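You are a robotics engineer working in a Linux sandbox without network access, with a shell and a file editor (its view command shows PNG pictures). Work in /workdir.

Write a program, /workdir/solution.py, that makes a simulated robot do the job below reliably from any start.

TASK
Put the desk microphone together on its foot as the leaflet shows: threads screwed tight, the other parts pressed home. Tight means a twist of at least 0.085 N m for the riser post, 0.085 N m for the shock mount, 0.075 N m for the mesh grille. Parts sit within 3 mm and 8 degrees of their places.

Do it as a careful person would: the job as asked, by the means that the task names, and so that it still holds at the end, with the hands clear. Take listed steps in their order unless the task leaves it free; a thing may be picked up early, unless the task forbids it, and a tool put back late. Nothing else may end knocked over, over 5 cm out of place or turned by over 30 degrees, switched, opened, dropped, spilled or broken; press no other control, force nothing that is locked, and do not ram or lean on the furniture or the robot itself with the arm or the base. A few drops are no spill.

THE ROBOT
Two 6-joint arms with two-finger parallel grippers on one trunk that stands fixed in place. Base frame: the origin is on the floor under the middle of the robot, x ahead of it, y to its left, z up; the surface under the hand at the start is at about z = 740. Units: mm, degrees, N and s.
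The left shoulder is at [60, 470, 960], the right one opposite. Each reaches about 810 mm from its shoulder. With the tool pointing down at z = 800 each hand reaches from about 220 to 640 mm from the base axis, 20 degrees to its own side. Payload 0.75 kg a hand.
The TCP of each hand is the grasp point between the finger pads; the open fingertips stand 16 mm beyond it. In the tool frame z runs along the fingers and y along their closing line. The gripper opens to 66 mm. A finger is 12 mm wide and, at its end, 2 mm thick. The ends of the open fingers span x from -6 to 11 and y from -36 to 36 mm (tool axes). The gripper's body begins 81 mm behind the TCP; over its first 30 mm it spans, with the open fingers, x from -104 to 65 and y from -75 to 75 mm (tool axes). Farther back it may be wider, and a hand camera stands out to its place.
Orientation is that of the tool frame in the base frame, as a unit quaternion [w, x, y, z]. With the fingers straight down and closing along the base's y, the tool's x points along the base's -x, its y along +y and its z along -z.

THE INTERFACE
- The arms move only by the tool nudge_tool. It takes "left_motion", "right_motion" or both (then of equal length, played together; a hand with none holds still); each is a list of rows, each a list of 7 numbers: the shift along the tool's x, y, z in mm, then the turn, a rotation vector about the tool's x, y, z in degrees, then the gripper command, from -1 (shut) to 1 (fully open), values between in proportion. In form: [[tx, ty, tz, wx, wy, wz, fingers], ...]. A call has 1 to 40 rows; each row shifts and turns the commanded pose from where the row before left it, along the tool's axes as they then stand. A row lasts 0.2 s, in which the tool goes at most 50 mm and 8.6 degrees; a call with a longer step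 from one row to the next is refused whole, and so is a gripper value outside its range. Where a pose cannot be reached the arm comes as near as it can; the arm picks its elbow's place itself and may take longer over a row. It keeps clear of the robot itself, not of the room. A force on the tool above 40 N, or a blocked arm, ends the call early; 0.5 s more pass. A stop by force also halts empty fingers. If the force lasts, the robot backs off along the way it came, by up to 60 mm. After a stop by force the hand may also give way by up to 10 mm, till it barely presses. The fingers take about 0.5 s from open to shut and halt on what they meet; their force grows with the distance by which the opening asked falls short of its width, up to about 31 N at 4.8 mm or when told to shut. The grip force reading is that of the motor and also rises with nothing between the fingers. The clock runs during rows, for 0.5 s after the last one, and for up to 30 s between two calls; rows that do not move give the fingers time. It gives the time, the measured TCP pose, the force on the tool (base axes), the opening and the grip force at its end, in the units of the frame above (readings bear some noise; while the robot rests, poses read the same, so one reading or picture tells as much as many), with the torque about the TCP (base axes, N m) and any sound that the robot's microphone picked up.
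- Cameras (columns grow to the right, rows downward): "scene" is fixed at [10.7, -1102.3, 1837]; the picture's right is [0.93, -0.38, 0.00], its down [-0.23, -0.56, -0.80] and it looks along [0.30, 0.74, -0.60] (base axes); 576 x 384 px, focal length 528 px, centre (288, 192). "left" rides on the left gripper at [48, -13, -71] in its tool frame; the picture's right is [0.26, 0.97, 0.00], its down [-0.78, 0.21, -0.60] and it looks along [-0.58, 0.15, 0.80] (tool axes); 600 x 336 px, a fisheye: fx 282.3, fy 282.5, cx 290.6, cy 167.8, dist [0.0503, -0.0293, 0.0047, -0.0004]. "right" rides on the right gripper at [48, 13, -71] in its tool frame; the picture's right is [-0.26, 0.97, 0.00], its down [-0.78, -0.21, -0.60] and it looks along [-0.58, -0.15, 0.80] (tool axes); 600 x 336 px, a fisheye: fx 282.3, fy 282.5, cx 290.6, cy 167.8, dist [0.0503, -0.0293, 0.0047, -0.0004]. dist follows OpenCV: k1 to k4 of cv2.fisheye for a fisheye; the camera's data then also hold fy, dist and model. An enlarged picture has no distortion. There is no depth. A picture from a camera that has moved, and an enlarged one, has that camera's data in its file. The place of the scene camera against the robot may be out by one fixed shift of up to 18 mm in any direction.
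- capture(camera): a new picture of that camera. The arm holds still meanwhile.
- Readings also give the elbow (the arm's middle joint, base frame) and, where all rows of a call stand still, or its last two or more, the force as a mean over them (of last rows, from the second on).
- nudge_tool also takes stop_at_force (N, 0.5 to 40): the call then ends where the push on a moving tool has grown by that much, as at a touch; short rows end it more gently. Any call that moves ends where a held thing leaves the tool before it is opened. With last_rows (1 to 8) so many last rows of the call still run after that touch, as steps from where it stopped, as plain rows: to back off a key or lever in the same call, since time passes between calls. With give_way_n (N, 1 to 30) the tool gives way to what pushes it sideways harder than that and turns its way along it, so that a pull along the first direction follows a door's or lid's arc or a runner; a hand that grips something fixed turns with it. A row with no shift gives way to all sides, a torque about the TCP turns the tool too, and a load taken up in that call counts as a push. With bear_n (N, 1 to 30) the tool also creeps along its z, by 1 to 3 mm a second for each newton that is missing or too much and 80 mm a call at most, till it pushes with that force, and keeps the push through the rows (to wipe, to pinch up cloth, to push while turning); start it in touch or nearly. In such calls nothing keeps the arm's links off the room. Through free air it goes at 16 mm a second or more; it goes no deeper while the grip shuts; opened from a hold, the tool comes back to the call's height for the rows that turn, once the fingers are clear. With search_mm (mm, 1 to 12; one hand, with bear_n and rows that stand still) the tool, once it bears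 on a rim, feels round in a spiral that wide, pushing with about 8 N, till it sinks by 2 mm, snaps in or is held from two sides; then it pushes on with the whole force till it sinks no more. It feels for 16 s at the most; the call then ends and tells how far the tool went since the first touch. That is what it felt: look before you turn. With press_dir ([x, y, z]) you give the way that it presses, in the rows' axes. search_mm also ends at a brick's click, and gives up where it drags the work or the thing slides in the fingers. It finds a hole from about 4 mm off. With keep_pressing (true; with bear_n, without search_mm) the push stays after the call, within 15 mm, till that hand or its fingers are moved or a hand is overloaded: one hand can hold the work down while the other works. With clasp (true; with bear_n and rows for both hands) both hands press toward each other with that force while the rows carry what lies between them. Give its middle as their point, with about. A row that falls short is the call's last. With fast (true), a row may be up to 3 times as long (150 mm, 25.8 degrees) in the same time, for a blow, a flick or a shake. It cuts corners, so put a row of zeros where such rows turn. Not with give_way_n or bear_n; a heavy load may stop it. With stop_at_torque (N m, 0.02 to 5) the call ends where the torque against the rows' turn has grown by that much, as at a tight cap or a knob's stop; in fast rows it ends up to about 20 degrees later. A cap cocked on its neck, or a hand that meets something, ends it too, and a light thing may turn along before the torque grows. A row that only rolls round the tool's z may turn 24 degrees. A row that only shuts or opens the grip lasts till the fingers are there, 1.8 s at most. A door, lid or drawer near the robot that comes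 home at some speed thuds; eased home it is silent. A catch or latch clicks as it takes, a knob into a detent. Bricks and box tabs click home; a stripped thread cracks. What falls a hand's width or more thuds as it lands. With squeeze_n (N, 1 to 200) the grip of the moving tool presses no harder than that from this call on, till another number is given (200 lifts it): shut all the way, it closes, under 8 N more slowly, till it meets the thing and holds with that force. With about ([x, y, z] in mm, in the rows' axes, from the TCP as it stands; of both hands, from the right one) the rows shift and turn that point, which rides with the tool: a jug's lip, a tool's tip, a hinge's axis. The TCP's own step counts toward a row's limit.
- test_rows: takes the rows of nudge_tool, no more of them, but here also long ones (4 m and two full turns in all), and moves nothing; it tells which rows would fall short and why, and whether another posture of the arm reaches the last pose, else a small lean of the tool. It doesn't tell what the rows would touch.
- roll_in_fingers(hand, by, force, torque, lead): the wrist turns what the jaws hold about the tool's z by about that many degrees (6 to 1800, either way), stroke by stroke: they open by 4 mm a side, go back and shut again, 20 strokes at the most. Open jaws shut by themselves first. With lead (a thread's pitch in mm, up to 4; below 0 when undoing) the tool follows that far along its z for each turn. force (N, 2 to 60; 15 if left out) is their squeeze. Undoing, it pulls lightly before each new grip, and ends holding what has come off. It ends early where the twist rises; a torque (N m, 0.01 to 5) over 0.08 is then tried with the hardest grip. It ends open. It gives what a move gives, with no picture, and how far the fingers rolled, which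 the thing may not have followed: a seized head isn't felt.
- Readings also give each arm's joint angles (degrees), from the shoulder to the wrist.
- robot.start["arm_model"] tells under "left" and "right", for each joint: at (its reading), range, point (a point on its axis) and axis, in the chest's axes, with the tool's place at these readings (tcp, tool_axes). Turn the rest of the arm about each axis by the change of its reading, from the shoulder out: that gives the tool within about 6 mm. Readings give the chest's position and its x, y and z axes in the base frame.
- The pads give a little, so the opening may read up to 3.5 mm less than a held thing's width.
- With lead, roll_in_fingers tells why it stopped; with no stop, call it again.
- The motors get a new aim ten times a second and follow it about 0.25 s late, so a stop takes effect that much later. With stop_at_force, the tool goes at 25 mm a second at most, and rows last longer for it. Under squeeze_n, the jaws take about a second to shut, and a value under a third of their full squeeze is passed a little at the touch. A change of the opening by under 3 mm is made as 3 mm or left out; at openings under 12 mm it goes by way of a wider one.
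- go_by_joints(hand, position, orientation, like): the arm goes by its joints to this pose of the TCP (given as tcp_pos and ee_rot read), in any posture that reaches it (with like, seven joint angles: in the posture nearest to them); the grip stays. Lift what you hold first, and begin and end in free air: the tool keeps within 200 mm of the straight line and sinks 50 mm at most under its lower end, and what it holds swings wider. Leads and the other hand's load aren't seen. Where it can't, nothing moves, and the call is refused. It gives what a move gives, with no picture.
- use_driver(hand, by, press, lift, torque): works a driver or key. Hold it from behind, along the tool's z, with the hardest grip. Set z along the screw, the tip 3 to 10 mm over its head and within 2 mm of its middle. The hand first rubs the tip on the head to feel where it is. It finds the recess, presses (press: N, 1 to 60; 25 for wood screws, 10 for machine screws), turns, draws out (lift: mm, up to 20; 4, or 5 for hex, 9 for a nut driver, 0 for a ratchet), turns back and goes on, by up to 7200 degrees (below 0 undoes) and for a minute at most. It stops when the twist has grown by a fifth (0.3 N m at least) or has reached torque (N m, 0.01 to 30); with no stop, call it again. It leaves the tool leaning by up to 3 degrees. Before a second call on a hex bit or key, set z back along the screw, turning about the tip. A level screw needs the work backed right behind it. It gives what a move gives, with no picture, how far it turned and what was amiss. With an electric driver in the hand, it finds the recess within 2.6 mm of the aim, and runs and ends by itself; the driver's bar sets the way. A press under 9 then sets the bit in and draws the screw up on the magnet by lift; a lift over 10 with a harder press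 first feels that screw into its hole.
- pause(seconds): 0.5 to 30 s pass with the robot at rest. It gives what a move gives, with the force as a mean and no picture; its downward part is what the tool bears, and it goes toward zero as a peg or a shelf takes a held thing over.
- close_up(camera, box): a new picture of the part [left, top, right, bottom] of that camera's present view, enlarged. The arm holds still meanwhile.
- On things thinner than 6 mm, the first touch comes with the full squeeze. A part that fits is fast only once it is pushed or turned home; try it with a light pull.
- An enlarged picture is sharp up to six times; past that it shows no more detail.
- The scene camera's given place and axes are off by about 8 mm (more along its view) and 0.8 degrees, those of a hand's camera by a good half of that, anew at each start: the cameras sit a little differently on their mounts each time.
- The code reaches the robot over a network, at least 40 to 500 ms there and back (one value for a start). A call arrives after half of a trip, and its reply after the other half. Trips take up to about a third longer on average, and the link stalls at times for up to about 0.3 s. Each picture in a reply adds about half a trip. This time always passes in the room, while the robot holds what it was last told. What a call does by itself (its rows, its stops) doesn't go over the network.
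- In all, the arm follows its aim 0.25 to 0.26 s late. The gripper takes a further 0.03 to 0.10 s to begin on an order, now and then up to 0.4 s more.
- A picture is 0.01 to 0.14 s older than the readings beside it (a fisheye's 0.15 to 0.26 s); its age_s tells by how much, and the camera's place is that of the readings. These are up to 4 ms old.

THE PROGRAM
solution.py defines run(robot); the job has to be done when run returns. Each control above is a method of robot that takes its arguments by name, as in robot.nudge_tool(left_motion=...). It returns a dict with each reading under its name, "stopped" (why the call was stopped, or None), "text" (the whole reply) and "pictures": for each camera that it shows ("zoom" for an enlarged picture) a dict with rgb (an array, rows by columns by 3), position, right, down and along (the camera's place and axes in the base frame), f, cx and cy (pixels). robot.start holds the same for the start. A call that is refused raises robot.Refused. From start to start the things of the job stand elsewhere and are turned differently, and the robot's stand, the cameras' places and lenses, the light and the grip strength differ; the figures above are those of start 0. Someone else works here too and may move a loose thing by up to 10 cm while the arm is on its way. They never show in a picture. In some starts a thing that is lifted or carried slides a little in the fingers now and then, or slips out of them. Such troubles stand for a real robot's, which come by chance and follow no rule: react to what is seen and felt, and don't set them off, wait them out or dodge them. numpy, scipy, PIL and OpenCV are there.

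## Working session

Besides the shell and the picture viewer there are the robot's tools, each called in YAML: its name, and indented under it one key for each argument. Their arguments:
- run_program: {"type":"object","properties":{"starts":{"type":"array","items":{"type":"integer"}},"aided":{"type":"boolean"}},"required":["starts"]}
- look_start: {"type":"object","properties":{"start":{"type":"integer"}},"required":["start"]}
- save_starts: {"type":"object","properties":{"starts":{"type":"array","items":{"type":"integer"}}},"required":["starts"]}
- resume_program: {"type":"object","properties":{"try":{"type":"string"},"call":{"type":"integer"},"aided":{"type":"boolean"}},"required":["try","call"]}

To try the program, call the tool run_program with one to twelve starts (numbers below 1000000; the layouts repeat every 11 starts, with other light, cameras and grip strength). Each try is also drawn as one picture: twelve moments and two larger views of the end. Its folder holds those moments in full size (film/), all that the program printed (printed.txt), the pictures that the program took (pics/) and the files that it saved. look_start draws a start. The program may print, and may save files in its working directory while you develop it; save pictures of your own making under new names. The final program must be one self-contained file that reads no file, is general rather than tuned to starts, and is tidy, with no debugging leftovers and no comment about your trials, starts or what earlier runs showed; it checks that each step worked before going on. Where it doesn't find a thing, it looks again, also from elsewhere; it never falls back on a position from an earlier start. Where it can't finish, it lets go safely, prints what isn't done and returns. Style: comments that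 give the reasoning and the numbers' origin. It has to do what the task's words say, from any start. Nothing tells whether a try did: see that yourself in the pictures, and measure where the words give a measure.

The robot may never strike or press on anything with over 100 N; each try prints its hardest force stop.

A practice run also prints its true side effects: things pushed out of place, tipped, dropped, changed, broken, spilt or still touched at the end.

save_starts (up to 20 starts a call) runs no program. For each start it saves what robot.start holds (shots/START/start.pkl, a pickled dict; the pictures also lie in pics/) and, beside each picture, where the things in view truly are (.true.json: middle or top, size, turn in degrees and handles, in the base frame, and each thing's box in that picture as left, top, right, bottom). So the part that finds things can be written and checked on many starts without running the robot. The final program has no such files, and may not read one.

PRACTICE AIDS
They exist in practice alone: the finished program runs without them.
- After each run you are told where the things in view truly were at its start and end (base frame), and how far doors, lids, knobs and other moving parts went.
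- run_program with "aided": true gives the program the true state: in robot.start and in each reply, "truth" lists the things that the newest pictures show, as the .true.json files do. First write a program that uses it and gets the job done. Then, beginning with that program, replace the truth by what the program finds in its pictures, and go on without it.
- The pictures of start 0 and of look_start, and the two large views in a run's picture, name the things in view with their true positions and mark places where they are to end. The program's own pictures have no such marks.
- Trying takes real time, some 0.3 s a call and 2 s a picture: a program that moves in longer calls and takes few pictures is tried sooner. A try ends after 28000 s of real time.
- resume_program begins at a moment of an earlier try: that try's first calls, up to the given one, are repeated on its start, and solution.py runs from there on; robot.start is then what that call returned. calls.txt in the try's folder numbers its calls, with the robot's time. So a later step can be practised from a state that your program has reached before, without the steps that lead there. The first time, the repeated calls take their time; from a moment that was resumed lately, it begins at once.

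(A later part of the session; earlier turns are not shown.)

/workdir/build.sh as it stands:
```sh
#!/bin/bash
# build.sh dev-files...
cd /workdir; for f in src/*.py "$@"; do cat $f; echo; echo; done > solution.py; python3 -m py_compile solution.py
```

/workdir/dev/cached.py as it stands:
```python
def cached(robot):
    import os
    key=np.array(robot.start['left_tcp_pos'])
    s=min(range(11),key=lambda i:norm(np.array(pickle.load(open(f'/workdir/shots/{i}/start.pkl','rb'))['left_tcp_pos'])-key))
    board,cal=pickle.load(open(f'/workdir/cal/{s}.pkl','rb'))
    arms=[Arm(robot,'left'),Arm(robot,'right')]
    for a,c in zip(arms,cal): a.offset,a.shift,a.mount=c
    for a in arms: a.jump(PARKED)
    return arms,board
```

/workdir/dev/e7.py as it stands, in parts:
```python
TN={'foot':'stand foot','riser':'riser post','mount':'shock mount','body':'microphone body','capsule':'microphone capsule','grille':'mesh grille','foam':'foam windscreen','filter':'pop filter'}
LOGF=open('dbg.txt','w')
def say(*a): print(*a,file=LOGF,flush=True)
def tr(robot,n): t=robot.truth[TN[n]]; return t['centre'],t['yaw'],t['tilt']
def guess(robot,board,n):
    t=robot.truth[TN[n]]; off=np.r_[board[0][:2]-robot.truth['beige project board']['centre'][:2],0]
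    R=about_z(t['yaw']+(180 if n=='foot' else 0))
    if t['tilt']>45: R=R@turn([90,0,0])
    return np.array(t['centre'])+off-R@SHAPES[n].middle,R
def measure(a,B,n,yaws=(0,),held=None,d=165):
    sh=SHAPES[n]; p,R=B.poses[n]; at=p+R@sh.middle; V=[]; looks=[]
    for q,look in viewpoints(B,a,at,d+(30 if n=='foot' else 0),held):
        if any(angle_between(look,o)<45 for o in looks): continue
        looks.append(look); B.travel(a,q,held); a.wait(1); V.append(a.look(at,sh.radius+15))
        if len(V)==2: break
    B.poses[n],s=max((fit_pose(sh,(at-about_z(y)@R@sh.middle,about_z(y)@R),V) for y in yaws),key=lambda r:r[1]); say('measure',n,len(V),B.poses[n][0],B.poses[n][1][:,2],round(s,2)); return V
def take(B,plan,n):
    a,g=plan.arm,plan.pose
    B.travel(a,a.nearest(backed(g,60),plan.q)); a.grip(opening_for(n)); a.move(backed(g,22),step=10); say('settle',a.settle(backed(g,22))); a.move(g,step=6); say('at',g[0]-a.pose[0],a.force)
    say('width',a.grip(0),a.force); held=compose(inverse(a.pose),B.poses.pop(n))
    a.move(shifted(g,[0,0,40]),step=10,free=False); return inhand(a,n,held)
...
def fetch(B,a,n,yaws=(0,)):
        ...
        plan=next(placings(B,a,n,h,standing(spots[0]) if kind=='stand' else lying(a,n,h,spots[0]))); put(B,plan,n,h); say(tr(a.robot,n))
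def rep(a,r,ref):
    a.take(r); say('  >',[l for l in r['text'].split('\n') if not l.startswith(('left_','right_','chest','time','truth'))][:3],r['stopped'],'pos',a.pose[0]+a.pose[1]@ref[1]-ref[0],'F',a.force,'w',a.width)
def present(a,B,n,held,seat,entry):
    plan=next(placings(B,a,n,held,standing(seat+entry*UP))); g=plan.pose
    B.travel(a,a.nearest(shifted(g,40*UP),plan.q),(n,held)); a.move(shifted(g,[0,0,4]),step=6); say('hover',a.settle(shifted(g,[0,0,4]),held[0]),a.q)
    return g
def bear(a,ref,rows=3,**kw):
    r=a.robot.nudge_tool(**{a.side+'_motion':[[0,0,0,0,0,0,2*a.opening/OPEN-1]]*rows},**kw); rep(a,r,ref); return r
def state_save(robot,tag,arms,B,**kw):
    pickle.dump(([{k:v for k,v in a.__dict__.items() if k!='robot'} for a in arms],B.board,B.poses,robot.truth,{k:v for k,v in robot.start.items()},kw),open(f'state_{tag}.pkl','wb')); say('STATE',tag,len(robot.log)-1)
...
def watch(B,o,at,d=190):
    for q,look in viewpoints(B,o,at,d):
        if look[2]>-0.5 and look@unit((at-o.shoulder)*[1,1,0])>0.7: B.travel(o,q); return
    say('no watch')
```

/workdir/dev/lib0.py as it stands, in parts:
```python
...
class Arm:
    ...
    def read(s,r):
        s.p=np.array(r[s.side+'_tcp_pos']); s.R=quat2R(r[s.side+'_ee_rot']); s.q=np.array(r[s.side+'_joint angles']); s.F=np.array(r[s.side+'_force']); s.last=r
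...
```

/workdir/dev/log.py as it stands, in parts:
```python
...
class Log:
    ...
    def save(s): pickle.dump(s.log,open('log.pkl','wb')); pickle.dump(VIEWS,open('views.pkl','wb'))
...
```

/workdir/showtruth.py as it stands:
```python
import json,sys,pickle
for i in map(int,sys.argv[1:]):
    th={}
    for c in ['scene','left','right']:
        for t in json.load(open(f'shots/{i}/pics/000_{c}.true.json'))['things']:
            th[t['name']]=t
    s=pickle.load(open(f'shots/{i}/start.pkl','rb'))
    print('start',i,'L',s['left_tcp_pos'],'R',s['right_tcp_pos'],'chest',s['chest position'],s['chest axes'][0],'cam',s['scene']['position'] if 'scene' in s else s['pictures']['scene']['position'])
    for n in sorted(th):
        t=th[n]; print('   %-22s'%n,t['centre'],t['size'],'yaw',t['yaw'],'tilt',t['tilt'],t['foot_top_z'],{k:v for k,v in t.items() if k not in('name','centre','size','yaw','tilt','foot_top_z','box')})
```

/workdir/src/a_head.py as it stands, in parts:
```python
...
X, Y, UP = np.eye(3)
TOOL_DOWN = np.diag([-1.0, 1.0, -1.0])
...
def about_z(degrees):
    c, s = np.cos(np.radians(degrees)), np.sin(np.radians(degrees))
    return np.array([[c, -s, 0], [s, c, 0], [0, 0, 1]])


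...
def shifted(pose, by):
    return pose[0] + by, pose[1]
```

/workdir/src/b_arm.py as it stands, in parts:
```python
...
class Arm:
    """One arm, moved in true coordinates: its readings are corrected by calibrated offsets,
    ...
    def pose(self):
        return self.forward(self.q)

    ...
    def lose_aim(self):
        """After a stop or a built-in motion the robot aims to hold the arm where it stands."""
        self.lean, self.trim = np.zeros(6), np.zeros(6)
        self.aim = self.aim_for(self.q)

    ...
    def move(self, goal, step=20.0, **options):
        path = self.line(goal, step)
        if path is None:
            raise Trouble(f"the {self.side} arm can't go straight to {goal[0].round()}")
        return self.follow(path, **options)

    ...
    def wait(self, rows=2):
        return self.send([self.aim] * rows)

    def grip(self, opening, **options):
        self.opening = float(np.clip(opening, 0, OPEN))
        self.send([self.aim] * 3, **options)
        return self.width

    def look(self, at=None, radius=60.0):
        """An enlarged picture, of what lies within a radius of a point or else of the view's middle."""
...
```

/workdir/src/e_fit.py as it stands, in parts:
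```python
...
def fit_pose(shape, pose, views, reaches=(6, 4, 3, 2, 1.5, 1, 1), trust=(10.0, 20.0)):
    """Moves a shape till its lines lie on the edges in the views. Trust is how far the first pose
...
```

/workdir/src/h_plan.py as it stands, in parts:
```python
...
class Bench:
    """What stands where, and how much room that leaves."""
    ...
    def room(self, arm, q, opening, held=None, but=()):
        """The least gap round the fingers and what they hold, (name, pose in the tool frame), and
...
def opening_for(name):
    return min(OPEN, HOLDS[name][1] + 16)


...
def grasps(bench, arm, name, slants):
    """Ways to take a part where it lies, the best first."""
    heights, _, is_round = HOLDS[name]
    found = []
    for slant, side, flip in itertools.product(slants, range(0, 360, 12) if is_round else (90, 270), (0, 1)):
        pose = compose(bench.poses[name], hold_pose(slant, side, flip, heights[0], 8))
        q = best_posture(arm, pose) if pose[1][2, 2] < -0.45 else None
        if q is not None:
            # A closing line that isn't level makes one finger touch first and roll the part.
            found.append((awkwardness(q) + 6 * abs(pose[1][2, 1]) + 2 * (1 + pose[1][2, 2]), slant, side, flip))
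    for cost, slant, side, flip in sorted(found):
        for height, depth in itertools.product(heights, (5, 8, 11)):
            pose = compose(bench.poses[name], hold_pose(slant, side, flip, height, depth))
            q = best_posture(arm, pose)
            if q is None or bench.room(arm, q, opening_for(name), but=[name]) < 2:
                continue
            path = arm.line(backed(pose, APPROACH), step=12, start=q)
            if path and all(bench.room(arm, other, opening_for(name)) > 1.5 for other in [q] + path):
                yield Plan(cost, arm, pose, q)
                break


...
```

```bash
cd /workdir && for i in 0 1 2 3 4 5 6 7 8 9 10; do echo == $i; python3 showtruth.py $i | grep -v -i -E "shirt|leaflet" ; done | cut -c1-150
```

```text
== 0
start 0 L [360.9, 268.0, 983.3] R [350.4, -51.0, 1015.3] chest [-0.1, 0.1, 959.9] [1.0, 0.0004, 0.0] cam [   10.7 -1102.3  1837. ]
   beige project board    [565.0, 70.0, 750.0] [500.0, 250.0, 21.0] yaw -90.0 tilt 0 [740.0, 761.0] {}
   foam windscreen        [473.0, -178.0, 778.0] [54.0, 54.0, 60.0] yaw 180.0 tilt 0 [748.0, 808.0] {}
   mesh grille            [477.0, -59.0, 768.0] [40.0, 40.0, 52.0] yaw -115.0 tilt 90 [745.0, 791.0] {}
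   microphone body        [642.0, 237.0, 767.0] [38.0, 38.0, 70.0] yaw -129.0 tilt 90 [745.0, 788.0] {}
   microphone capsule     [456.0, 190.0, 763.0] [26.0, 26.0, 31.0] yaw -116.0 tilt 0 [748.0, 779.0] {}
   pop filter             [643.0, -48.0, 765.0] [76.0, 14.0, 196.0] yaw 0.0 tilt 90 [758.0, 772.0] {}
   riser post             [427.0, -121.0, 755.0] [20.0, 20.0, 52.0] yaw -179.0 tilt 77 [740.0, 771.0] {}
   shock mount            [454.0, 341.0, 761.0] [58.0, 58.0, 38.0] yaw 71.0 tilt 57 [723.0, 799.0] {}
   stand foot             [525.0, 70.0, 764.0] [130.0, 130.0, 32.0] yaw -90.0 tilt 0 [748.0, 780.0] {}
== 1
start 1 L [362.4, 208.9, 1005.5] R [335.3, -115.2, 983.3] chest [0.0, -0.1, 960.2] [1.0, 0.0004, 0.0] cam [ 219.4 1020.1 1585.8]
   beige project board    [565.0, 70.0, 750.0] [500.0, 250.0, 21.0] yaw -90.0 tilt 0 [740.0, 761.0] {}
   foam windscreen        [535.0, -195.0, 775.0] [54.0, 54.0, 60.0] yaw -104.0 tilt 13 [738.0, 812.0] {}
   mesh grille            [367.0, -90.0, 760.0] [40.0, 40.0, 52.0] yaw 87.0 tilt 90 [738.0, 782.0] {}
   microphone body        [634.0, 201.0, 767.0] [38.0, 38.0, 70.0] yaw -167.0 tilt 90 [748.0, 786.0] {}
   microphone capsule     [564.0, -105.0, 763.0] [26.0, 26.0, 31.0] yaw -12.0 tilt 0 [748.0, 779.0] {}
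   pop filter             [643.0, -48.0, 765.0] [76.0, 14.0, 196.0] yaw 0.0 tilt 90 [758.0, 772.0] {}
   riser post             [643.0, 329.0, 755.0] [20.0, 20.0, 52.0] yaw 89.0 tilt 115 [735.0, 775.0] {}
   shock mount            [445.0, 281.0, 767.0] [58.0, 58.0, 38.0] yaw 42.0 tilt 0 [748.0, 786.0] {}
   stand foot             [479.0, 67.0, 764.0] [130.0, 130.0, 32.0] yaw 168.0 tilt 0 [748.0, 780.0] {}
== 2
start 2 L [385.0, 253.6, 1053.8] R [335.4, -114.0, 1005.8] chest [0.0, -0.1, 959.9] [1.0, 0.0, 0.0] cam [ 336.7  807.2 1747.8]
   beige project board    [565.0, 70.0, 750.0] [500.0, 250.0, 21.0] yaw -90.0 tilt 0 [740.0, 761.0] {}
   foam windscreen        [423.0, -139.0, 775.0] [54.0, 54.0, 60.0] yaw -111.0 tilt 12 [738.0, 812.0] {}
   mesh grille            [507.0, -168.0, 768.0] [40.0, 40.0, 52.0] yaw -68.0 tilt 90 [745.0, 791.0] {}
   microphone body        [667.0, 90.0, 767.0] [38.0, 38.0, 70.0] yaw -180.0 tilt 90 [745.0, 788.0] {}
   microphone capsule     [567.0, 67.0, 763.0] [26.0, 26.0, 31.0] yaw 174.0 tilt 0 [748.0, 779.0] {}
   pop filter             [643.0, -48.0, 765.0] [76.0, 14.0, 196.0] yaw 0.0 tilt 90 [758.0, 772.0] {}
   riser post             [455.0, -24.0, 758.0] [20.0, 20.0, 52.0] yaw 121.0 tilt 90 [746.0, 769.0] {}
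   shock mount            [533.0, 266.0, 767.0] [58.0, 58.0, 38.0] yaw 129.0 tilt 0 [748.0, 786.0] {}
   stand foot             [459.0, 90.0, 764.0] [130.0, 130.0, 32.0] yaw -1.0 tilt 0 [748.0, 780.0] {}
== 3
start 3 L [384.7, 406.6, 1079.8] R [290.0, -9.1, 1037.9] chest [0.0, -0.0, 959.9] [1.0, 0.0, 0.0] cam [ 212.9 -789.2 1514.4]
   beige project board    [515.0, 126.0, 750.0] [500.0, 250.0, 21.0] yaw -91.0 tilt 0 [740.0, 761.0] {}
   foam windscreen        [505.0, -43.0, 778.0] [54.0, 54.0, 60.0] yaw 19.0 tilt 0 [748.0, 808.0] {}
   mesh grille            [334.0, 19.0, 760.0] [40.0, 40.0, 52.0] yaw -156.0 tilt 90 [734.0, 786.0] {}
   microphone body        [619.0, 302.0, 767.0] [38.0, 38.0, 70.0] yaw 151.0 tilt 90 [748.0, 786.0] {}
   microphone capsule     [503.0, 244.0, 763.0] [26.0, 26.0, 31.0] yaw 85.0 tilt 0 [748.0, 779.0] {}
   pop filter             [591.0, 7.0, 765.0] [76.0, 14.0, 196.0] yaw -1.0 tilt 90 [758.0, 772.0] {}
   riser post             [512.0, 345.0, 758.0] [20.0, 20.0, 52.0] yaw -1.0 tilt 90 [748.0, 768.0] {}
   shock mount            [397.0, 320.0, 767.0] [58.0, 58.0, 38.0] yaw 151.0 tilt 0 [748.0, 786.0] {}
   stand foot             [426.0, 118.0, 764.0] [130.0, 130.0, 32.0] yaw -172.0 tilt 0 [748.0, 780.0] {}
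== 4
start 4 L [330.6, 126.9, 1018.2] R [323.8, -143.4, 1052.5] chest [-0.1, -0.2, 959.8] [1.0, 0.0, 0.0] cam [  94.6 -789.7 1738.3]
   beige project board    [565.0, -30.0, 750.0] [500.0, 250.0, 21.0] yaw -90.0 tilt 0 [740.0, 761.0] {}
   foam windscreen        [539.0, -245.0, 778.0] [54.0, 54.0, 60.0] yaw -79.0 tilt 0 [748.0, 808.0] {}
   mesh grille            [374.0, -345.0, 760.0] [40.0, 40.0, 52.0] yaw -47.0 tilt 90 [734.0, 786.0] {}
   microphone body        [676.0, 109.0, 767.0] [38.0, 38.0, 70.0] yaw -146.0 tilt 90 [745.0, 788.0] {}
   microphone capsule     [547.0, 248.0, 753.0] [26.0, 26.0, 31.0] yaw -30.0 tilt 91 [738.0, 768.0] {}
   pop filter             [643.0, -148.0, 765.0] [76.0, 14.0, 196.0] yaw 0.0 tilt 90 [758.0, 772.0] {}
   riser post             [534.0, 84.0, 758.0] [20.0, 20.0, 52.0] yaw -94.0 tilt 90 [746.0, 769.0] {}
   shock mount            [450.0, 187.0, 767.0] [58.0, 58.0, 38.0] yaw 104.0 tilt 0 [748.0, 786.0] {}
   stand foot             [477.0, -87.0, 764.0] [130.0, 130.0, 32.0] yaw 75.0 tilt 0 [748.0, 780.0] {}
== 5
start 5 L [361.1, 270.5, 1039.3] R [285.2, -51.8, 1059.1] chest [0.1, -0.1, 960.2] [1.0, 0.0004, 0.0] cam [ -53.  -748.7 2119.6]
   beige project board    [565.0, 70.0, 750.0] [500.0, 250.0, 21.0] yaw -90.0 tilt 0 [740.0, 761.0] {}
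   foam windscreen        [421.0, -159.0, 775.0] [54.0, 54.0, 60.0] yaw 120.0 tilt 12 [738.0, 812.0] {}
   mesh grille            [549.0, -122.0, 768.0] [40.0, 40.0, 52.0] yaw 115.0 tilt 90 [745.0, 791.0] {}
   microphone body        [664.0, 230.0, 767.0] [38.0, 38.0, 70.0] yaw 110.0 tilt 90 [745.0, 788.0] {}
   microphone capsule     [483.0, 177.0, 763.0] [26.0, 26.0, 31.0] yaw -126.0 tilt 0 [748.0, 779.0] {}
   pop filter             [643.0, -48.0, 765.0] [76.0, 14.0, 196.0] yaw 0.0 tilt 90 [758.0, 772.0] {}
   riser post             [592.0, 307.0, 758.0] [20.0, 20.0, 52.0] yaw -104.0 tilt 90 [746.0, 769.0] {}
   shock mount            [471.0, 256.0, 767.0] [58.0, 58.0, 38.0] yaw -42.0 tilt 0 [748.0, 786.0] {}
   stand foot             [429.0, 42.0, 763.0] [130.0, 130.0, 32.0] yaw 140.0 tilt 7 [736.0, 789.0] {}
== 6
start 6 L [345.9, 74.8, 981.4] R [415.7, -251.5, 1028.6] chest [0.2, 0.1, 959.9] [1.0, 0.0, 0.0] cam [ 296.7 -747.6 1395.5]
   beige project board    [574.0, -57.0, 750.0] [500.0, 250.0, 21.0] yaw -91.0 tilt 0 [740.0, 761.0] {}
   foam windscreen        [541.0, -337.0, 770.0] [54.0, 54.0, 60.0] yaw -153.0 tilt 0 [740.0, 800.0] {}
   mesh grille            [447.0, -274.0, 768.0] [40.0, 40.0, 52.0] yaw 120.0 tilt 90 [744.0, 791.0] {}
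   microphone body        [644.0, 7.0, 767.0] [38.0, 38.0, 70.0] yaw -147.0 tilt 90 [745.0, 788.0] {}
   microphone capsule     [577.0, -209.0, 763.0] [26.0, 26.0, 31.0] yaw -11.0 tilt 0 [748.0, 779.0] {}
   pop filter             [650.0, -176.0, 765.0] [76.0, 14.0, 196.0] yaw -1.0 tilt 90 [758.0, 772.0] {}
   riser post             [520.0, -171.0, 758.0] [20.0, 20.0, 52.0] yaw 107.0 tilt 90 [746.0, 769.0] {}
   shock mount            [483.0, 160.0, 767.0] [58.0, 58.0, 38.0] yaw 145.0 tilt 0 [748.0, 786.0] {}
   stand foot             [442.0, 11.0, 763.0] [130.0, 130.0, 32.0] yaw -5.0 tilt 7 [739.0, 787.0] {}
== 7
start 7 L [317.5, 272.7, 1088.5] R [349.1, -58.0, 984.3] chest [-0.1, -0.0, 960.0] [1.0, 0.0, 0.0] cam [ 476.4  677.9 1467.3]
   beige project board    [565.0, 70.0, 750.0] [500.0, 250.0, 21.0] yaw -90.0 tilt 0 [740.0, 761.0] {}
   foam windscreen        [551.0, -77.0, 778.0] [54.0, 54.0, 60.0] yaw -153.0 tilt 0 [748.0, 808.0] {}
   mesh grille            [446.0, -146.0, 768.0] [40.0, 40.0, 52.0] yaw 31.0 tilt 90 [744.0, 791.0] {}
   microphone body        [675.0, 132.0, 767.0] [38.0, 38.0, 70.0] yaw -91.0 tilt 90 [745.0, 788.0] {}
   microphone capsule     [576.0, 279.0, 763.0] [26.0, 26.0, 31.0] yaw -39.0 tilt 0 [748.0, 779.0] {}
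   pop filter             [643.0, -48.0, 765.0] [76.0, 14.0, 196.0] yaw 0.0 tilt 90 [758.0, 772.0] {}
   riser post             [348.0, 164.0, 750.0] [20.0, 20.0, 52.0] yaw -24.0 tilt 90 [740.0, 760.0] {}
   shock mount            [448.0, 290.0, 767.0] [58.0, 58.0, 38.0] yaw -63.0 tilt 0 [748.0, 786.0] {}
   stand foot             [455.0, 66.0, 764.0] [130.0, 130.0, 32.0] yaw 87.0 tilt 0 [748.0, 780.0] {}
== 8
start 8 L [393.8, 224.1, 984.1] R [346.5, -72.1, 985.1] chest [-0.1, -0.0, 960.0] [1.0, 0.0, 0.0] cam [ 337.8 -385.9 1563.6]
   beige project board    [515.0, 120.0, 750.0] [500.0, 250.0, 21.0] yaw -90.0 tilt 0 [740.0, 761.0] {}
   foam windscreen        [401.0, -147.0, 775.0] [54.0, 54.0, 60.0] yaw -141.0 tilt 11 [738.0, 811.0] {}
   mesh grille            [453.0, 0.0, 774.0] [40.0, 40.0, 52.0] yaw -90.0 tilt 0 [748.0, 800.0] {}
   microphone body        [535.0, 294.0, 767.0] [38.0, 38.0, 70.0] yaw -107.0 tilt 90 [745.0, 788.0] {}
   microphone capsule     [394.0, 24.0, 763.0] [26.0, 26.0, 31.0] yaw 95.0 tilt 0 [748.0, 779.0] {}
   pop filter             [593.0, 2.0, 765.0] [76.0, 14.0, 196.0] yaw 0.0 tilt 90 [758.0, 772.0] {}
   riser post             [305.0, 332.0, 750.0] [20.0, 20.0, 52.0] yaw -175.0 tilt 90 [737.0, 763.0] {}
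   shock mount            [526.0, 196.0, 767.0] [58.0, 58.0, 38.0] yaw -69.0 tilt 0 [748.0, 786.0] {}
   stand foot             [389.0, 137.0, 764.0] [130.0, 130.0, 32.0] yaw 81.0 tilt 0 [748.0, 780.0] {}
== 9
start 9 L [375.1, 184.5, 995.5] R [314.8, -162.7, 1071.5] chest [0.1, 0.0, 960.0] [1.0, 0.0, 0.0] cam [ 245.4 -720.7 1323.3]
   beige project board    [565.0, -30.0, 750.0] [500.0, 250.0, 21.0] yaw -90.0 tilt 0 [740.0, 761.0] {}
   foam windscreen        [491.0, -292.0, 776.0] [54.0, 54.0, 60.0] yaw 162.0 tilt 15 [738.0, 814.0] {}
   mesh grille            [490.0, -182.0, 768.0] [40.0, 40.0, 52.0] yaw 83.0 tilt 90 [745.0, 791.0] {}
   microphone body        [680.0, 183.0, 767.0] [38.0, 38.0, 70.0] yaw 101.0 tilt 90 [745.0, 788.0] {}
   microphone capsule     [482.0, 233.0, 755.0] [26.0, 26.0, 31.0] yaw -156.0 tilt 0 [740.0, 771.0] {}
   pop filter             [643.0, -148.0, 765.0] [76.0, 14.0, 196.0] yaw 0.0 tilt 90 [758.0, 772.0] {}
   riser post             [481.0, 56.0, 758.0] [20.0, 20.0, 52.0] yaw -172.0 tilt 90 [746.0, 769.0] {}
   shock mount            [564.0, 189.0, 767.0] [58.0, 58.0, 38.0] yaw -93.0 tilt 0 [748.0, 786.0] {}
   stand foot             [493.0, -50.0, 764.0] [130.0, 130.0, 32.0] yaw 180.0 tilt 0 [748.0, 780.0] {}
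== 10
start 10 L [281.5, 69.4, 1059.5] R [366.7, -201.3, 1036.7] chest [0.0, 0.1, 960.0] [1.0, 0.0, 0.0] cam [ 182.9  561.1 1368.4]
   beige project board    [569.0, -28.0, 750.0] [500.0, 250.0, 21.0] yaw -91.0 tilt 0 [740.0, 761.0] {}
   foam windscreen        [487.0, -254.0, 778.0] [54.0, 54.0, 60.0] yaw -111.0 tilt 0 [748.0, 808.0] {}
   mesh grille            [522.0, -170.0, 768.0] [40.0, 40.0, 52.0] yaw -92.0 tilt 90 [745.0, 791.0] {}
   microphone body        [592.0, 183.0, 767.0] [38.0, 38.0, 70.0] yaw -78.0 tilt 90 [745.0, 788.0] {}
   microphone capsule     [426.0, -140.0, 753.0] [26.0, 26.0, 31.0] yaw 90.0 tilt 91 [735.0, 770.0] {}
   pop filter             [645.0, -147.0, 765.0] [76.0, 14.0, 196.0] yaw -1.0 tilt 90 [758.0, 772.0] {}
   riser post             [489.0, 131.0, 758.0] [20.0, 20.0, 52.0] yaw 111.0 tilt 90 [746.0, 769.0] {}
   shock mount            [510.0, 216.0, 767.0] [58.0, 58.0, 38.0] yaw -111.0 tilt 0 [748.0, 786.0] {}
   stand foot             [529.0, -27.0, 764.0] [130.0, 130.0, 32.0] yaw -91.0 tilt 0 [748.0, 780.0] {}
```

```bash
cd /workdir && python3 - <<'E'
import re
s=open('dev/e7.py').read()
s=s.replace("B.poses[n],s=max((fit_pose(sh,(at-about_z(y)@R@sh.middle,about_z(y)@R),V) for y in yaws),key=lambda r:r[1]);",
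"B.poses[n],s=max((fit_pose(sh,(at+d_-about_z(y)@R@sh.middle,about_z(y)@R),V) for y in yaws for d_ in ([0,0,0],[5,0,0],[-5,0,0],[0,5,0],[0,-5,0])),key=lambda r:r[1]);")
open('dev/e7.py','w').write(s)
s=open('src/h_plan.py').read()
s=s.replace("for height, depth in itertools.product(heights, (5, 8, 11)):","for height, depth in itertools.product(heights, (4, 6, 8, 10)):")
s=s.replace("bench.room(arm, q, opening_for(name), but=[name]) < 2:","bench.room(arm, q, opening_for(name), but=[name]) < 0.5:")
s=s.replace("bench.room(arm, other, opening_for(name)) > 1.5 for other in [q] + path","bench.room(arm, other, opening_for(name)) > 0.5 for other in [q] + path")
open('src/h_plan.py','w').write(s)
E
cat > dev/x.py <<'E'
def run(robot):
    robot=Log(robot)
    try:
        arms,board=cached(robot); L,Rt=arms
        B=Bench(board)
        for n in TN: B.poses[n]=guess(robot,board,n)
        measure(L,B,'foot'); seat=B.poses['foot'][0]+16*UP
        held=fetch(B,L,'riser',(0,90,180,270)); g=present(L,B,'riser',held,seat,12); ref=(seat,held[0])
        watch(B,Rt,seat+15*UP); Rt.wait(1); Rt.look(seat+15*UP,45)
        state_save(robot,'hover',arms,B,held=held,g=g,seat=seat)
    except Exception: traceback.print_exc(file=LOGF)
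    finally: robot.save()
E
./build.sh dev/log.py dev/cached.py dev/e7.py dev/x.py
```

```text
(no output)
```

run_program:
  starts: [3]
  aided: true

```text
start 3: the program ran to its end; ended at 29 s after 23 calls; force stops 0; side effects: none; picture: runs/014_start3/film.png
truly, at the start (base frame, mm): stand foot middle [426.0, 118.0, 764.0], turned -172.0 degrees; riser post middle [512.0, 345.0, 758.0], turned -1.0 degrees; shock mount middle [397.0, 320.0, 767.0], turned 151.0 degrees; microphone body middle [619.0, 302.0, 767.0], turned 151.0 degrees; microphone capsule middle [503.0, 244.0, 763.0], turned 85.0 degrees; mesh grille middle [334.0, 19.0, 760.0], turned -156.0 degrees; foam windscreen middle [505.0, -43.0, 778.0], turned 19.0 degrees; pop filter middle [591.0, 7.0, 765.0], turned -1.0 degrees; beige project board middle [515.0, 126.0, 750.0], turned -91.0 degrees
truly, at the end (base frame, mm): stand foot middle [426.0, 118.0, 764.0], turned -172.0 degrees; riser post middle [506.0, 337.0, 758.0], turned -88.0 degrees; shock mount middle [397.0, 320.0, 767.0], turned 151.0 degrees; microphone body middle [617.0, 300.0, 767.0], turned -126.0 degrees; microphone capsule middle [503.0, 244.0, 763.0], turned 85.0 degrees; mesh grille middle [334.0, 19.0, 760.0], turned -156.0 degrees; foam windscreen middle [505.0, -43.0, 778.0], turned 19.0 degrees; pop filter middle [591.0, 7.0, 765.0], turned -1.0 degrees; beige project board middle [515.0, 126.0, 750.0], turned -91.0 degrees; microphone leaflet middle [792.0, 208.0, 873.0], turned -85.0 degrees
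```

```bash
cd /workdir && cat runs/014*/dbg.txt; ls runs/014*/pics
```

```text
measure foot 2 [420.84 119.17 747.19] [0.01 0.01 1.  ] 0.51
measure riser 2 [479.29 347.12 757.66] [ 1.   -0.01 -0.01] 0.5
lay [12.8  38.23 91.68  7.83 49.47  7.17] [320. 240. 740.] 0.1
settle [-0.43 -0.14  0.6 ]
at [-0.36  0.09 -1.07] [ 2.1 -1.   3.6]
width 18.9 [3.07 0.19 6.22]
Traceback (most recent call last):
  File "solution.py", line 1138, in run
    held=fetch(B,L,'riser',(0,90,180,270)); g=present(L,B,'riser',held,seat,12); ref=(seat,held[0])
  File "solution.py", line 1109, in fetch
    say(kind,plan.q,spots[0],round(time.time()-t0,1)); h=take(B,plan,n)
                                                         ~~~~^^^^^^^^^^
  File "solution.py", line 1091, in take
    a.move(shifted(g,[0,0,40]),step=10,free=False); return inhand(a,n,held)
    ~~~~~~^^^^^^^^^^^^^^^^^^^^^^^^^^^^^^^^^^^^^^^^
  File "solution.py", line 296, in move
    return self.follow(path, **options)
           ~~~~~~~~~~~^^^^^^^^^^^^^^^^^
  File "solution.py", line 272, in follow
    reply = self.send(aims + aims[-1:] * rest)
  File "solution.py", line 251, in send
    raise Trouble(f"the {self.side} arm was stopped: {reply['stopped'] or 'out of reach'}")
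<run_path>.Trouble: the left arm was stopped: stopped in row 6 (left hand): the held thing left the tool; the commanded pose is now the measured one
000_left.json
000_left.png
000_right.json
000_right.png
000_scene.json
000_scene.png
006_zoom.json
006_zoom.png
009_zoom.json
009_zoom.png
015_zoom.json
015_zoom.png
019_zoom.json
019_zoom.png
```

```bash
cd /workdir && python3 - <<'E'
import pickle
L=pickle.load(open('runs/014_start3/log.pkl','rb'))
for n,kw,r in L[-3:]:
    print(n,{k:(len(v) if isinstance(v,list) else v) for k,v in kw.items()}); print(r['text'][:900]); print([ (t['name'],t['centre']) for t in r.get('truth',[]) if 'riser' in t['name']])
print([[round(x,2) for x in row] for row in L[-1][1]['left_motion']])
E
```

```text
nudge_tool {'left_motion': 5}
time_s: 25.1
left_tcp_pos: [516.3, 341.8, 768.0]
left_ee_rot: [0.022, 0.028, 0.999, -0.042]
left_force: [2.1, -1.0, 3.6]
left_ft_torque: [0.09, 0.31, 0.01]
left_gripper_width: 36.0
left_finger_force: 0.1
left_joint angles: [14.0, 38.1, 0.0, 91.9, 5.6, 46.8, 6.9]
left_elbow: [284.9, 414.1, 1160.3]
right_tcp_pos: [323.5, -515.9, 1066.0]
right_ee_rot: [0.043, 0.099, 0.994, 0.011]
right_force: [3.5, -1.3, 1.2]
right_ft_torque: [-0.02, 0.1, -0.05]
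right_gripper_width: 66.0
right_finger_force: 0.0
right_joint angles: [-11.2, -20.5, 0.0, 109.9, 1.7, 85.8, 0.0]
right_elbow: [12.0, -460.0, 1261.9]
left joints allow a turn about the tool's z of: [180.0, -160.0]
chest position: [0.0, -0.0, 959.9]
chest axes: [[1.0, 0.0, 0.0], [0.0, 1.0, 0.0], [0.0, 0.0, 1.0]]
[('riser post', [512.0, 345.0, 758.0])]
nudge_tool {'left_motion': 3}
time_s: 26.6
left_tcp_pos: [516.4, 341.5, 767.7]
left_ee_rot: [0.022, 0.03, 0.998, -0.042]
left_force: [3.3, 0.6, 7.8]
left_mean force: [3.07, 0.19, 6.22]
left_ft_torque: [0.08, 0.39, -0.01]
left_gripper_width: 18.9
left_finger_force: 33.2
left_joint angles: [14.0, 38.1, 0.0, 91.9, 5.6, 46.6, 6.8]
left_elbow: [285.1, 414.1, 1159.1]
right_tcp_pos: [323.5, -515.9, 1066.0]
right_ee_rot: [0.043, 0.099, 0.994, 0.011]
right_force: [3.6, -0.7, 0.1]
right_mean force: [3.27, -0.33, 0.68]
right_ft_torque: [-0.01, 0.09, -0.03]
right_gripper_width: 66.0
right_finger_force: 0.1
right_joint angles: [-11.2, -20.5, 0.0, 109.9, 1.7, 85.8, 0.0]
right_elbow: [11.1, -460.1, 1262.0]
left joints allow a turn about the tool's z of: [180.0, -160.0]
chest position: [-0.1, -0.1, 959.9]
chest axes: [[1.0, 0.0, 0.0001], [0.0, 1.0, 0.0001], [-0.0001, -0.0001, 1.0]]
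[('riser post', [512.0, 344.0, 758.0])]
nudge_tool {'left_motion': 6}
time_s: 29.0
left_tcp_pos: [513.9, 341.6, 804.1]
left_ee_rot: [0.021, 0.025, 0.999, -0.04]
left_force: [3.3, -0.2, 1.4]
left_ft_torque: [-0.05, 0.24, 0.01]
left_gripper_width: 0.0
left_finger_force: 26.1
left_joint angles: [14.1, 33.6, 0.0, 91.9, 5.1, 51.3, 8.1]
left_elbow: [269.1, 417.0, 1177.0]
right_tcp_pos: [323.5, -515.9, 1066.1]
right_ee_rot: [0.044, 0.098, 0.994, 0.011]
right_force: [0.7, 0.1, -0.7]
right_ft_torque: [0.09, 0.16, 0.04]
right_gripper_width: 66.0
right_finger_force: 0.0
right_joint angles: [-11.2, -20.6, 0.0, 109.9, 1.7, 85.8, 0.0]
right_elbow: [11.1, -460.1, 1262.0]
left joints allow a turn about the tool's z of: [180.0, -160.0]
chest position: [0.0, -0.0, 959.9]
chest axes: [[1.0, 0.0, 0.0], [0.0, 1.0, 0.0], [0.0, 0.0, 1.0]]
stopped in row 6 (left hand): the held thing left the tool; the commanded pose is now the measured one
[('riser post', [506.0, 337.0, 758.0])]
[[-9.92, -3.09, -19.96, 0.3, -2.29, 0.04, -1.0], [-0.46, -0.62, -9.59, -0.04, 0.01, -0.08, -1.0], [-0.38, -0.61, -9.71, -0.04, 0.01, -0.09, -1.0], [-0.4, -0.6, -9.72, -0.04, 0.0, -0.09, -1.0], [-0.41, -0.6, -9.73, -0.04, 0.0, -0.09, -1.0], [0.0, 0.0, 0.0, 0.0, 0.0, 0.0, -1.0]]
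```

View /workdir/runs/014_start3/film.png

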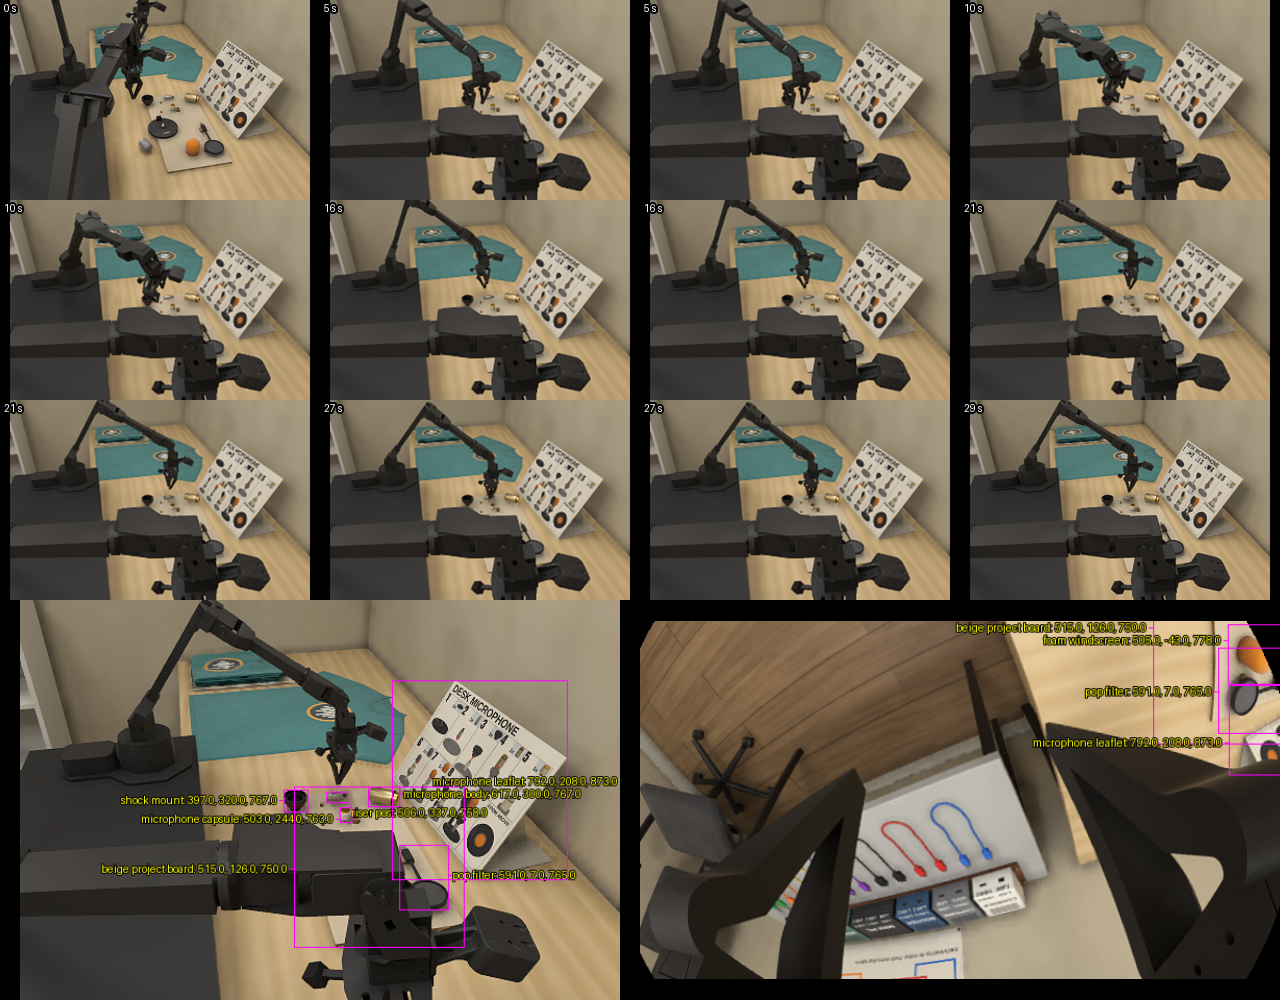

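```bash
cd /workdir && python3 - <<'E'
s=open('dev/e7.py').read()
s=s.replace("def rep(a,r,ref):","""def fetch2(B,a,n):
    for k in range(5):
        try:
            B.poses[n]=guess(a.robot,B.board,n); return fetch(B,a,n,range(0,360,30) if tr(a.robot,n)[2]>45 else (0,))
        except Trouble as e:
            say('TROUBLE',e); a.grip(60); a.move(shifted(a.pose,30*UP)); a.look()
def rep(a,r,ref):""")
open('dev/e7.py','w').write(s)
s=open('dev/x.py').read()
s=s.replace("fetch(B,L,'riser',(0,90,180,270))","fetch2(B,L,'riser')")
open('dev/x.py','w').write(s)
E
sed -i 's#^def cached(robot):#def cached(robot):\n    import os\n    f="/workdir/cal/"+"_".join("%.1f"%v for v in robot.start["pictures"]["scene"]["position"])+".pkl"#' dev/cached.py && python3 - <<'E'
s=open('/workdir/dev/cached.py').read()
s=s.replace("board,cal=pickle.load(open(f'/workdir/cal/{s}.pkl','rb'))","board,cal=pickle.load(open(f if os.path.exists(f) else f'/workdir/cal/{s}.pkl','rb'))")
open('/workdir/dev/cached.py','w').write(s)
E
./build.sh dev/log.py dev/cached.py dev/e7.py dev/x.py
```

```text
(no output)
```

run_program:
  starts: [3,14]
  aided: true

```text
start 3: the program ran to its end; ended at 118 s after 88 calls; force stops 0; side effects: guest riser is still touched; picture: runs/015_start3/film.png
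truly, at the start (base frame, mm): stand foot middle [426.0, 118.0, 764.0], turned -172.0 degrees; riser post middle [512.0, 345.0, 758.0], turned -1.0 degrees; shock mount middle [397.0, 320.0, 767.0], turned 151.0 degrees; microphone body middle [619.0, 302.0, 767.0], turned 151.0 degrees; microphone capsule middle [503.0, 244.0, 763.0], turned 85.0 degrees; mesh grille middle [334.0, 19.0, 760.0], turned -156.0 degrees; foam windscreen middle [505.0, -43.0, 778.0], turned 19.0 degrees; pop filter middle [591.0, 7.0, 765.0], turned -1.0 degrees; beige project board middle [515.0, 126.0, 750.0], turned -91.0 degrees
truly, at the end (base frame, mm): stand foot middle [426.0, 118.0, 764.0], turned -172.0 degrees; riser post middle [425.0, 118.0, 807.0], turned 130.0 degrees; shock mount middle [397.0, 320.0, 767.0], turned 151.0 degrees; microphone body middle [619.0, 302.0, 767.0], turned 149.0 degrees; microphone capsule middle [503.0, 244.0, 763.0], turned 85.0 degrees; mesh grille middle [334.0, 19.0, 760.0], turned -156.0 degrees; foam windscreen middle [505.0, -43.0, 778.0], turned 19.0 degrees; pop filter middle [591.0, 7.0, 765.0], turned -1.0 degrees; beige project board middle [515.0, 126.0, 750.0], turned -91.0 degrees; microphone leaflet middle [792.0, 208.0, 873.0], turned -85.0 degrees

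start 14: the program ran to its end; ended at 20 s after 16 calls; force stops 0; side effects: none; picture: runs/015_start14/film.png
truly, at the start (base frame, mm): stand foot middle [426.0, 118.0, 764.0], turned -172.0 degrees; riser post middle [512.0, 345.0, 758.0], turned -1.0 degrees; shock mount middle [397.0, 320.0, 767.0], turned 151.0 degrees; microphone body middle [619.0, 302.0, 767.0], turned 151.0 degrees; microphone capsule middle [503.0, 244.0, 763.0], turned 85.0 degrees; mesh grille middle [334.0, 19.0, 760.0], turned -156.0 degrees; foam windscreen middle [505.0, -43.0, 778.0], turned 19.0 degrees; pop filter middle [591.0, 7.0, 765.0], turned -1.0 degrees; beige project board middle [515.0, 126.0, 750.0], turned -91.0 degrees; microphone leaflet middle [792.0, 208.0, 873.0], turned -85.0 degrees
truly, at the end (base frame, mm): stand foot middle [426.0, 118.0, 764.0], turned -172.0 degrees; riser post middle [527.0, 284.0, 758.0], turned -99.0 degrees; shock mount middle [397.0, 320.0, 767.0], turned 151.0 degrees; microphone body middle [617.0, 300.0, 767.0], turned -126.0 degrees; microphone capsule middle [503.0, 244.0, 763.0], turned 85.0 degrees; mesh grille middle [334.0, 19.0, 760.0], turned -156.0 degrees; foam windscreen middle [505.0, -43.0, 778.0], turned 19.0 degrees; pop filter middle [591.0, 7.0, 765.0], turned -1.0 degrees; beige project board middle [515.0, 126.0, 750.0], turned -91.0 degrees; microphone leaflet middle [792.0, 208.0, 873.0], turned -85.0 degrees
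```

```bash
cd /workdir && tail -n 40 runs/015*/dbg.txt
```

```text
==> runs/015_start14/dbg.txt <==
measure foot 2 [420.01 119.05 747.16] [0.   0.01 1.  ] 0.54
measure riser 2 [479.03 347.41 756.73] [ 1.   -0.01 -0.01] 0.25
Traceback (most recent call last):
  File "solution.py", line 1146, in run
    held=fetch2(B,L,'riser'); g=present(L,B,'riser',held,seat,12); ref=(seat,held[0])
  File "solution.py", line 1116, in fetch2
    B.poses[n]=guess(a.robot,B.board,n); return fetch(B,a,n,range(0,360,30) if tr(a.robot,n)[2]>45 else (0,))
                                                ~~~~~^^^^^^^^^^^^^^^^^^^^^^^^^^^^^^^^^^^^^^^^^^^^^^^^^^^^^^^^
  File "solution.py", line 1110, in fetch
    else: plan=next(grasps(B,a,n,range(60,140,10))); kind='lay'
               ~~~~^^^^^^^^^^^^^^^^^^^^^^^^^^^^^^^^
StopIteration

==> runs/015_start3/dbg.txt <==
width 18.9 [-5.55  6.1   9.44]
inhand [26.68  0.46 23.86] [-0.85  0.   -0.53] -> [26.08 -0.53 24.15] [-0.85 -0.01 -0.53] 0.73 18.9
down [ 0.62  0.94 -0.23] [-6.6  3.8 10.9]
([326.0, 238.0, 766.0], 130.0, 0)
measure riser 2 [319.56 239.28 739.15] [-0. -0.  1.] 0.37
axial [ 41.86  23.02 120.94  -0.22  36.16  -3.09]
settle [-0.26  0.37 -0.65]
at [ 0.41 -1.    0.81] [ 2.4 -2.2  3.5]
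width 19.0 [ 0.29 -0.7   5.93]
inhand [-1.48 -0.28 29.69] [ 0.01 -0.   -1.  ] -> [-2.07 -0.63 29.79] [ 0.01  0.   -1.  ] 0.59 19.0
hover [ 0.28  0.38 -1.  ] [44.32 40.21 77.7  -0.07 62.73 -0.55]
Traceback (most recent call last):
  File "solution.py", line 321, in jump
    reply = self.robot.go_by_joints(hand=self.side, position=p.tolist(),
  File "solution.py", line 1047, in g
    r=f(**kw); s.log.append((n,kw,s.strip(r))); s.keep(r)
Refused: it found no way there; nothing moved

During handling of the above exception, another exception occurred:

Traceback (most recent call last):
  File "solution.py", line 1147, in run
    watch(B,Rt,seat+15*UP); Rt.wait(1); Rt.look(seat+15*UP,45)
    ~~~~~^^^^^^^^^^^^^^^^^
  File "solution.py", line 1135, in watch
    if look[2]>-0.5 and look@unit((at-o.shoulder)*[1,1,0])>0.7: B.travel(o,q); return
                                                                ~~~~~~~~^^^^^
  File "solution.py", line 913, in travel
    arm.jump(start + k * (stop - start))
    ~~~~~~~~^^^^^^^^^^^^^^^^^^^^^^^^^^^^
  File "solution.py", line 325, in jump
    raise Trouble(f"the {self.side} arm can't change its posture: {refusal}")
<run_path>.Trouble: the right arm can't change its posture: it found no way there; nothing moved
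```

```bash
cd /workdir && head -22 runs/015_start3/dbg.txt; tail -4 runs/015_start3/calls.txt; cat > dev/x.py <<'E'
def run(robot):
    robot=Log(robot)
    try:
        now=robot.start; robot.start=pickle.load(open('/workdir/shots/3/start.pkl','rb'))
        board,cal=pickle.load(open('/workdir/cal/3.pkl','rb'))
        arms=[Arm(robot,'left'),Arm(robot,'right')]
        for a,c in zip(arms,cal): a.offset,a.shift,a.mount=c; a.take(now); a.lose_aim()
        L,Rt=arms; L.opening=0
        B=Bench(board)
        robot.truth={**{t['name']:t for t in pickle.load(open('/workdir/runs/015_start3/log.pkl','rb'))[0][2]['truth']}}
        for n in TN: B.poses[n]=guess(robot,board,n)
        del B.poses['riser']
        B.poses['foot']=(np.array([420.84,119.17,747.19]),B.poses['foot'][1]); seat=B.poses['foot'][0]+16*UP
        held=(np.array([-2.07,-0.63,29.79]),TOOL_DOWN); ref=(seat,held[0])
        say(L.pose[0]+L.pose[1]@held[0]-seat)
        r=bear(L,ref,3,bear_n=4); say(r['text'])
        r=bear(L,ref,3,bear_n=8,search_mm=4); say(r['text'][-500:])
        r=robot.roll_in_fingers(hand='left',by=720,lead=1.6,torque=0.12,force=15); rep(L,r,ref); say(r['text'][-700:],r['time_s']); say(tr(robot,'riser'))
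        r=robot.roll_in_fingers(hand='left',by=1800,lead=1.6,torque=0.12,force=15); rep(L,r,ref); say(r['text'][-700:],r['time_s']); say(tr(robot,'riser'))
        r=robot.roll_in_fingers(hand='left',by=1800,lead=1.6,torque=0.12,force=15); rep(L,r,ref); say(r['text'][-700:],r['time_s']); say(tr(robot,'riser'))
        L.look(seat+20*UP,40); say(robot.truth[TN['riser']])
    except Exception: traceback.print_exc(file=LOGF)
    finally: robot.save()
E
./build.sh dev/log.py dev/cached.py dev/e7.py dev/x.py
```

```text
measure foot 2 [420.39 119.3  747.21] [0.   0.01 1.  ] 0.52
measure riser 2 [479.   347.25 758.05] [ 1.   -0.01 -0.  ] 0.49
lay [12.81 38.03 91.96  7.81 49.21  7.16] [320. 240. 740.] 0.2
settle [0.11 0.09 1.17]
at [ 1.84 -0.64  0.94] [-9.8  2.2  3.4]
width 18.9 [-4.43  1.8   2.63]
inhand [29.98  0.47  9.15] [-1.   -0.01 -0.  ] -> [28.41 -0.78  9.37] [-1.    0.01 -0.  ] 0.42 18.9
down [ 0.01 -1.1   0.86] [-1.7  0.3  8.4]
([330.0, 241.0, 750.0], 28.0, 90)
measure riser 2 [336.44 219.06 749.28] [-0.48  0.88 -0.01] 0.49
stand [  31.42   22.38  143.35  -47.28  -21.46 -160.48] [320. 240. 740.] 0.2
settle [-0.76  0.28 -1.58]
at [ 1.26 -1.1   1.05] [-9.5  9.6 12.6]
width 18.9 [-5.55  6.1   9.44]
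inhand [26.68  0.46 23.86] [-0.85  0.   -0.53] -> [26.08 -0.53 24.15] [-0.85 -0.01 -0.53] 0.73 18.9
down [ 0.62  0.94 -0.23] [-6.6  3.8 10.9]
([326.0, 238.0, 766.0], 130.0, 0)
measure riser 2 [319.56 239.28 739.15] [-0. -0.  1.] 0.37
axial [ 41.86  23.02 120.94  -0.22  36.16  -3.09]
settle [-0.26  0.37 -0.65]
at [ 0.41 -1.    0.81] [ 2.4 -2.2  3.5]
width 19.0 [ 0.29 -0.7   5.93]
84 112.5 s go_by_joints
85 113.5 s go_by_joints
86 115.9 s nudge_tool
87 117.5 s go_by_joints
```

resume_program:
  try: "015_start3"
  call: 86
  aided: true

```text
start 3: the program ran to its end; ended at 350 s after 6 calls; force stops 0; side effects: guest foot is still touched; guest riser is still touched; picture: runs/016_start3/film.png
truly, at the start (base frame, mm): stand foot middle [426.0, 118.0, 764.0], turned -172.0 degrees; riser post middle [512.0, 345.0, 758.0], turned -1.0 degrees; shock mount middle [397.0, 320.0, 767.0], turned 151.0 degrees; microphone body middle [619.0, 302.0, 767.0], turned 151.0 degrees; microphone capsule middle [503.0, 244.0, 763.0], turned 85.0 degrees; mesh grille middle [334.0, 19.0, 760.0], turned -156.0 degrees; foam windscreen middle [505.0, -43.0, 778.0], turned 19.0 degrees; pop filter middle [591.0, 7.0, 765.0], turned -1.0 degrees; beige project board middle [515.0, 126.0, 750.0], turned -91.0 degrees
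truly, at the end (base frame, mm): stand foot middle [421.0, 124.0, 764.0], turned -173.0 degrees; riser post middle [421.0, 124.0, 794.0], turned -129.0 degrees; shock mount middle [397.0, 320.0, 767.0], turned 151.0 degrees; microphone body middle [617.0, 300.0, 767.0], turned -126.0 degrees; microphone capsule middle [503.0, 245.0, 763.0], turned 85.0 degrees; mesh grille middle [334.0, 19.0, 760.0], turned -156.0 degrees; foam windscreen middle [505.0, -42.0, 778.0], turned 19.0 degrees; pop filter middle [591.0, 7.0, 765.0], turned -1.0 degrees; beige project board middle [515.0, 126.0, 750.0], turned -91.0 degrees; microphone leaflet middle [792.0, 208.0, 873.0], turned -85.0 degrees
```

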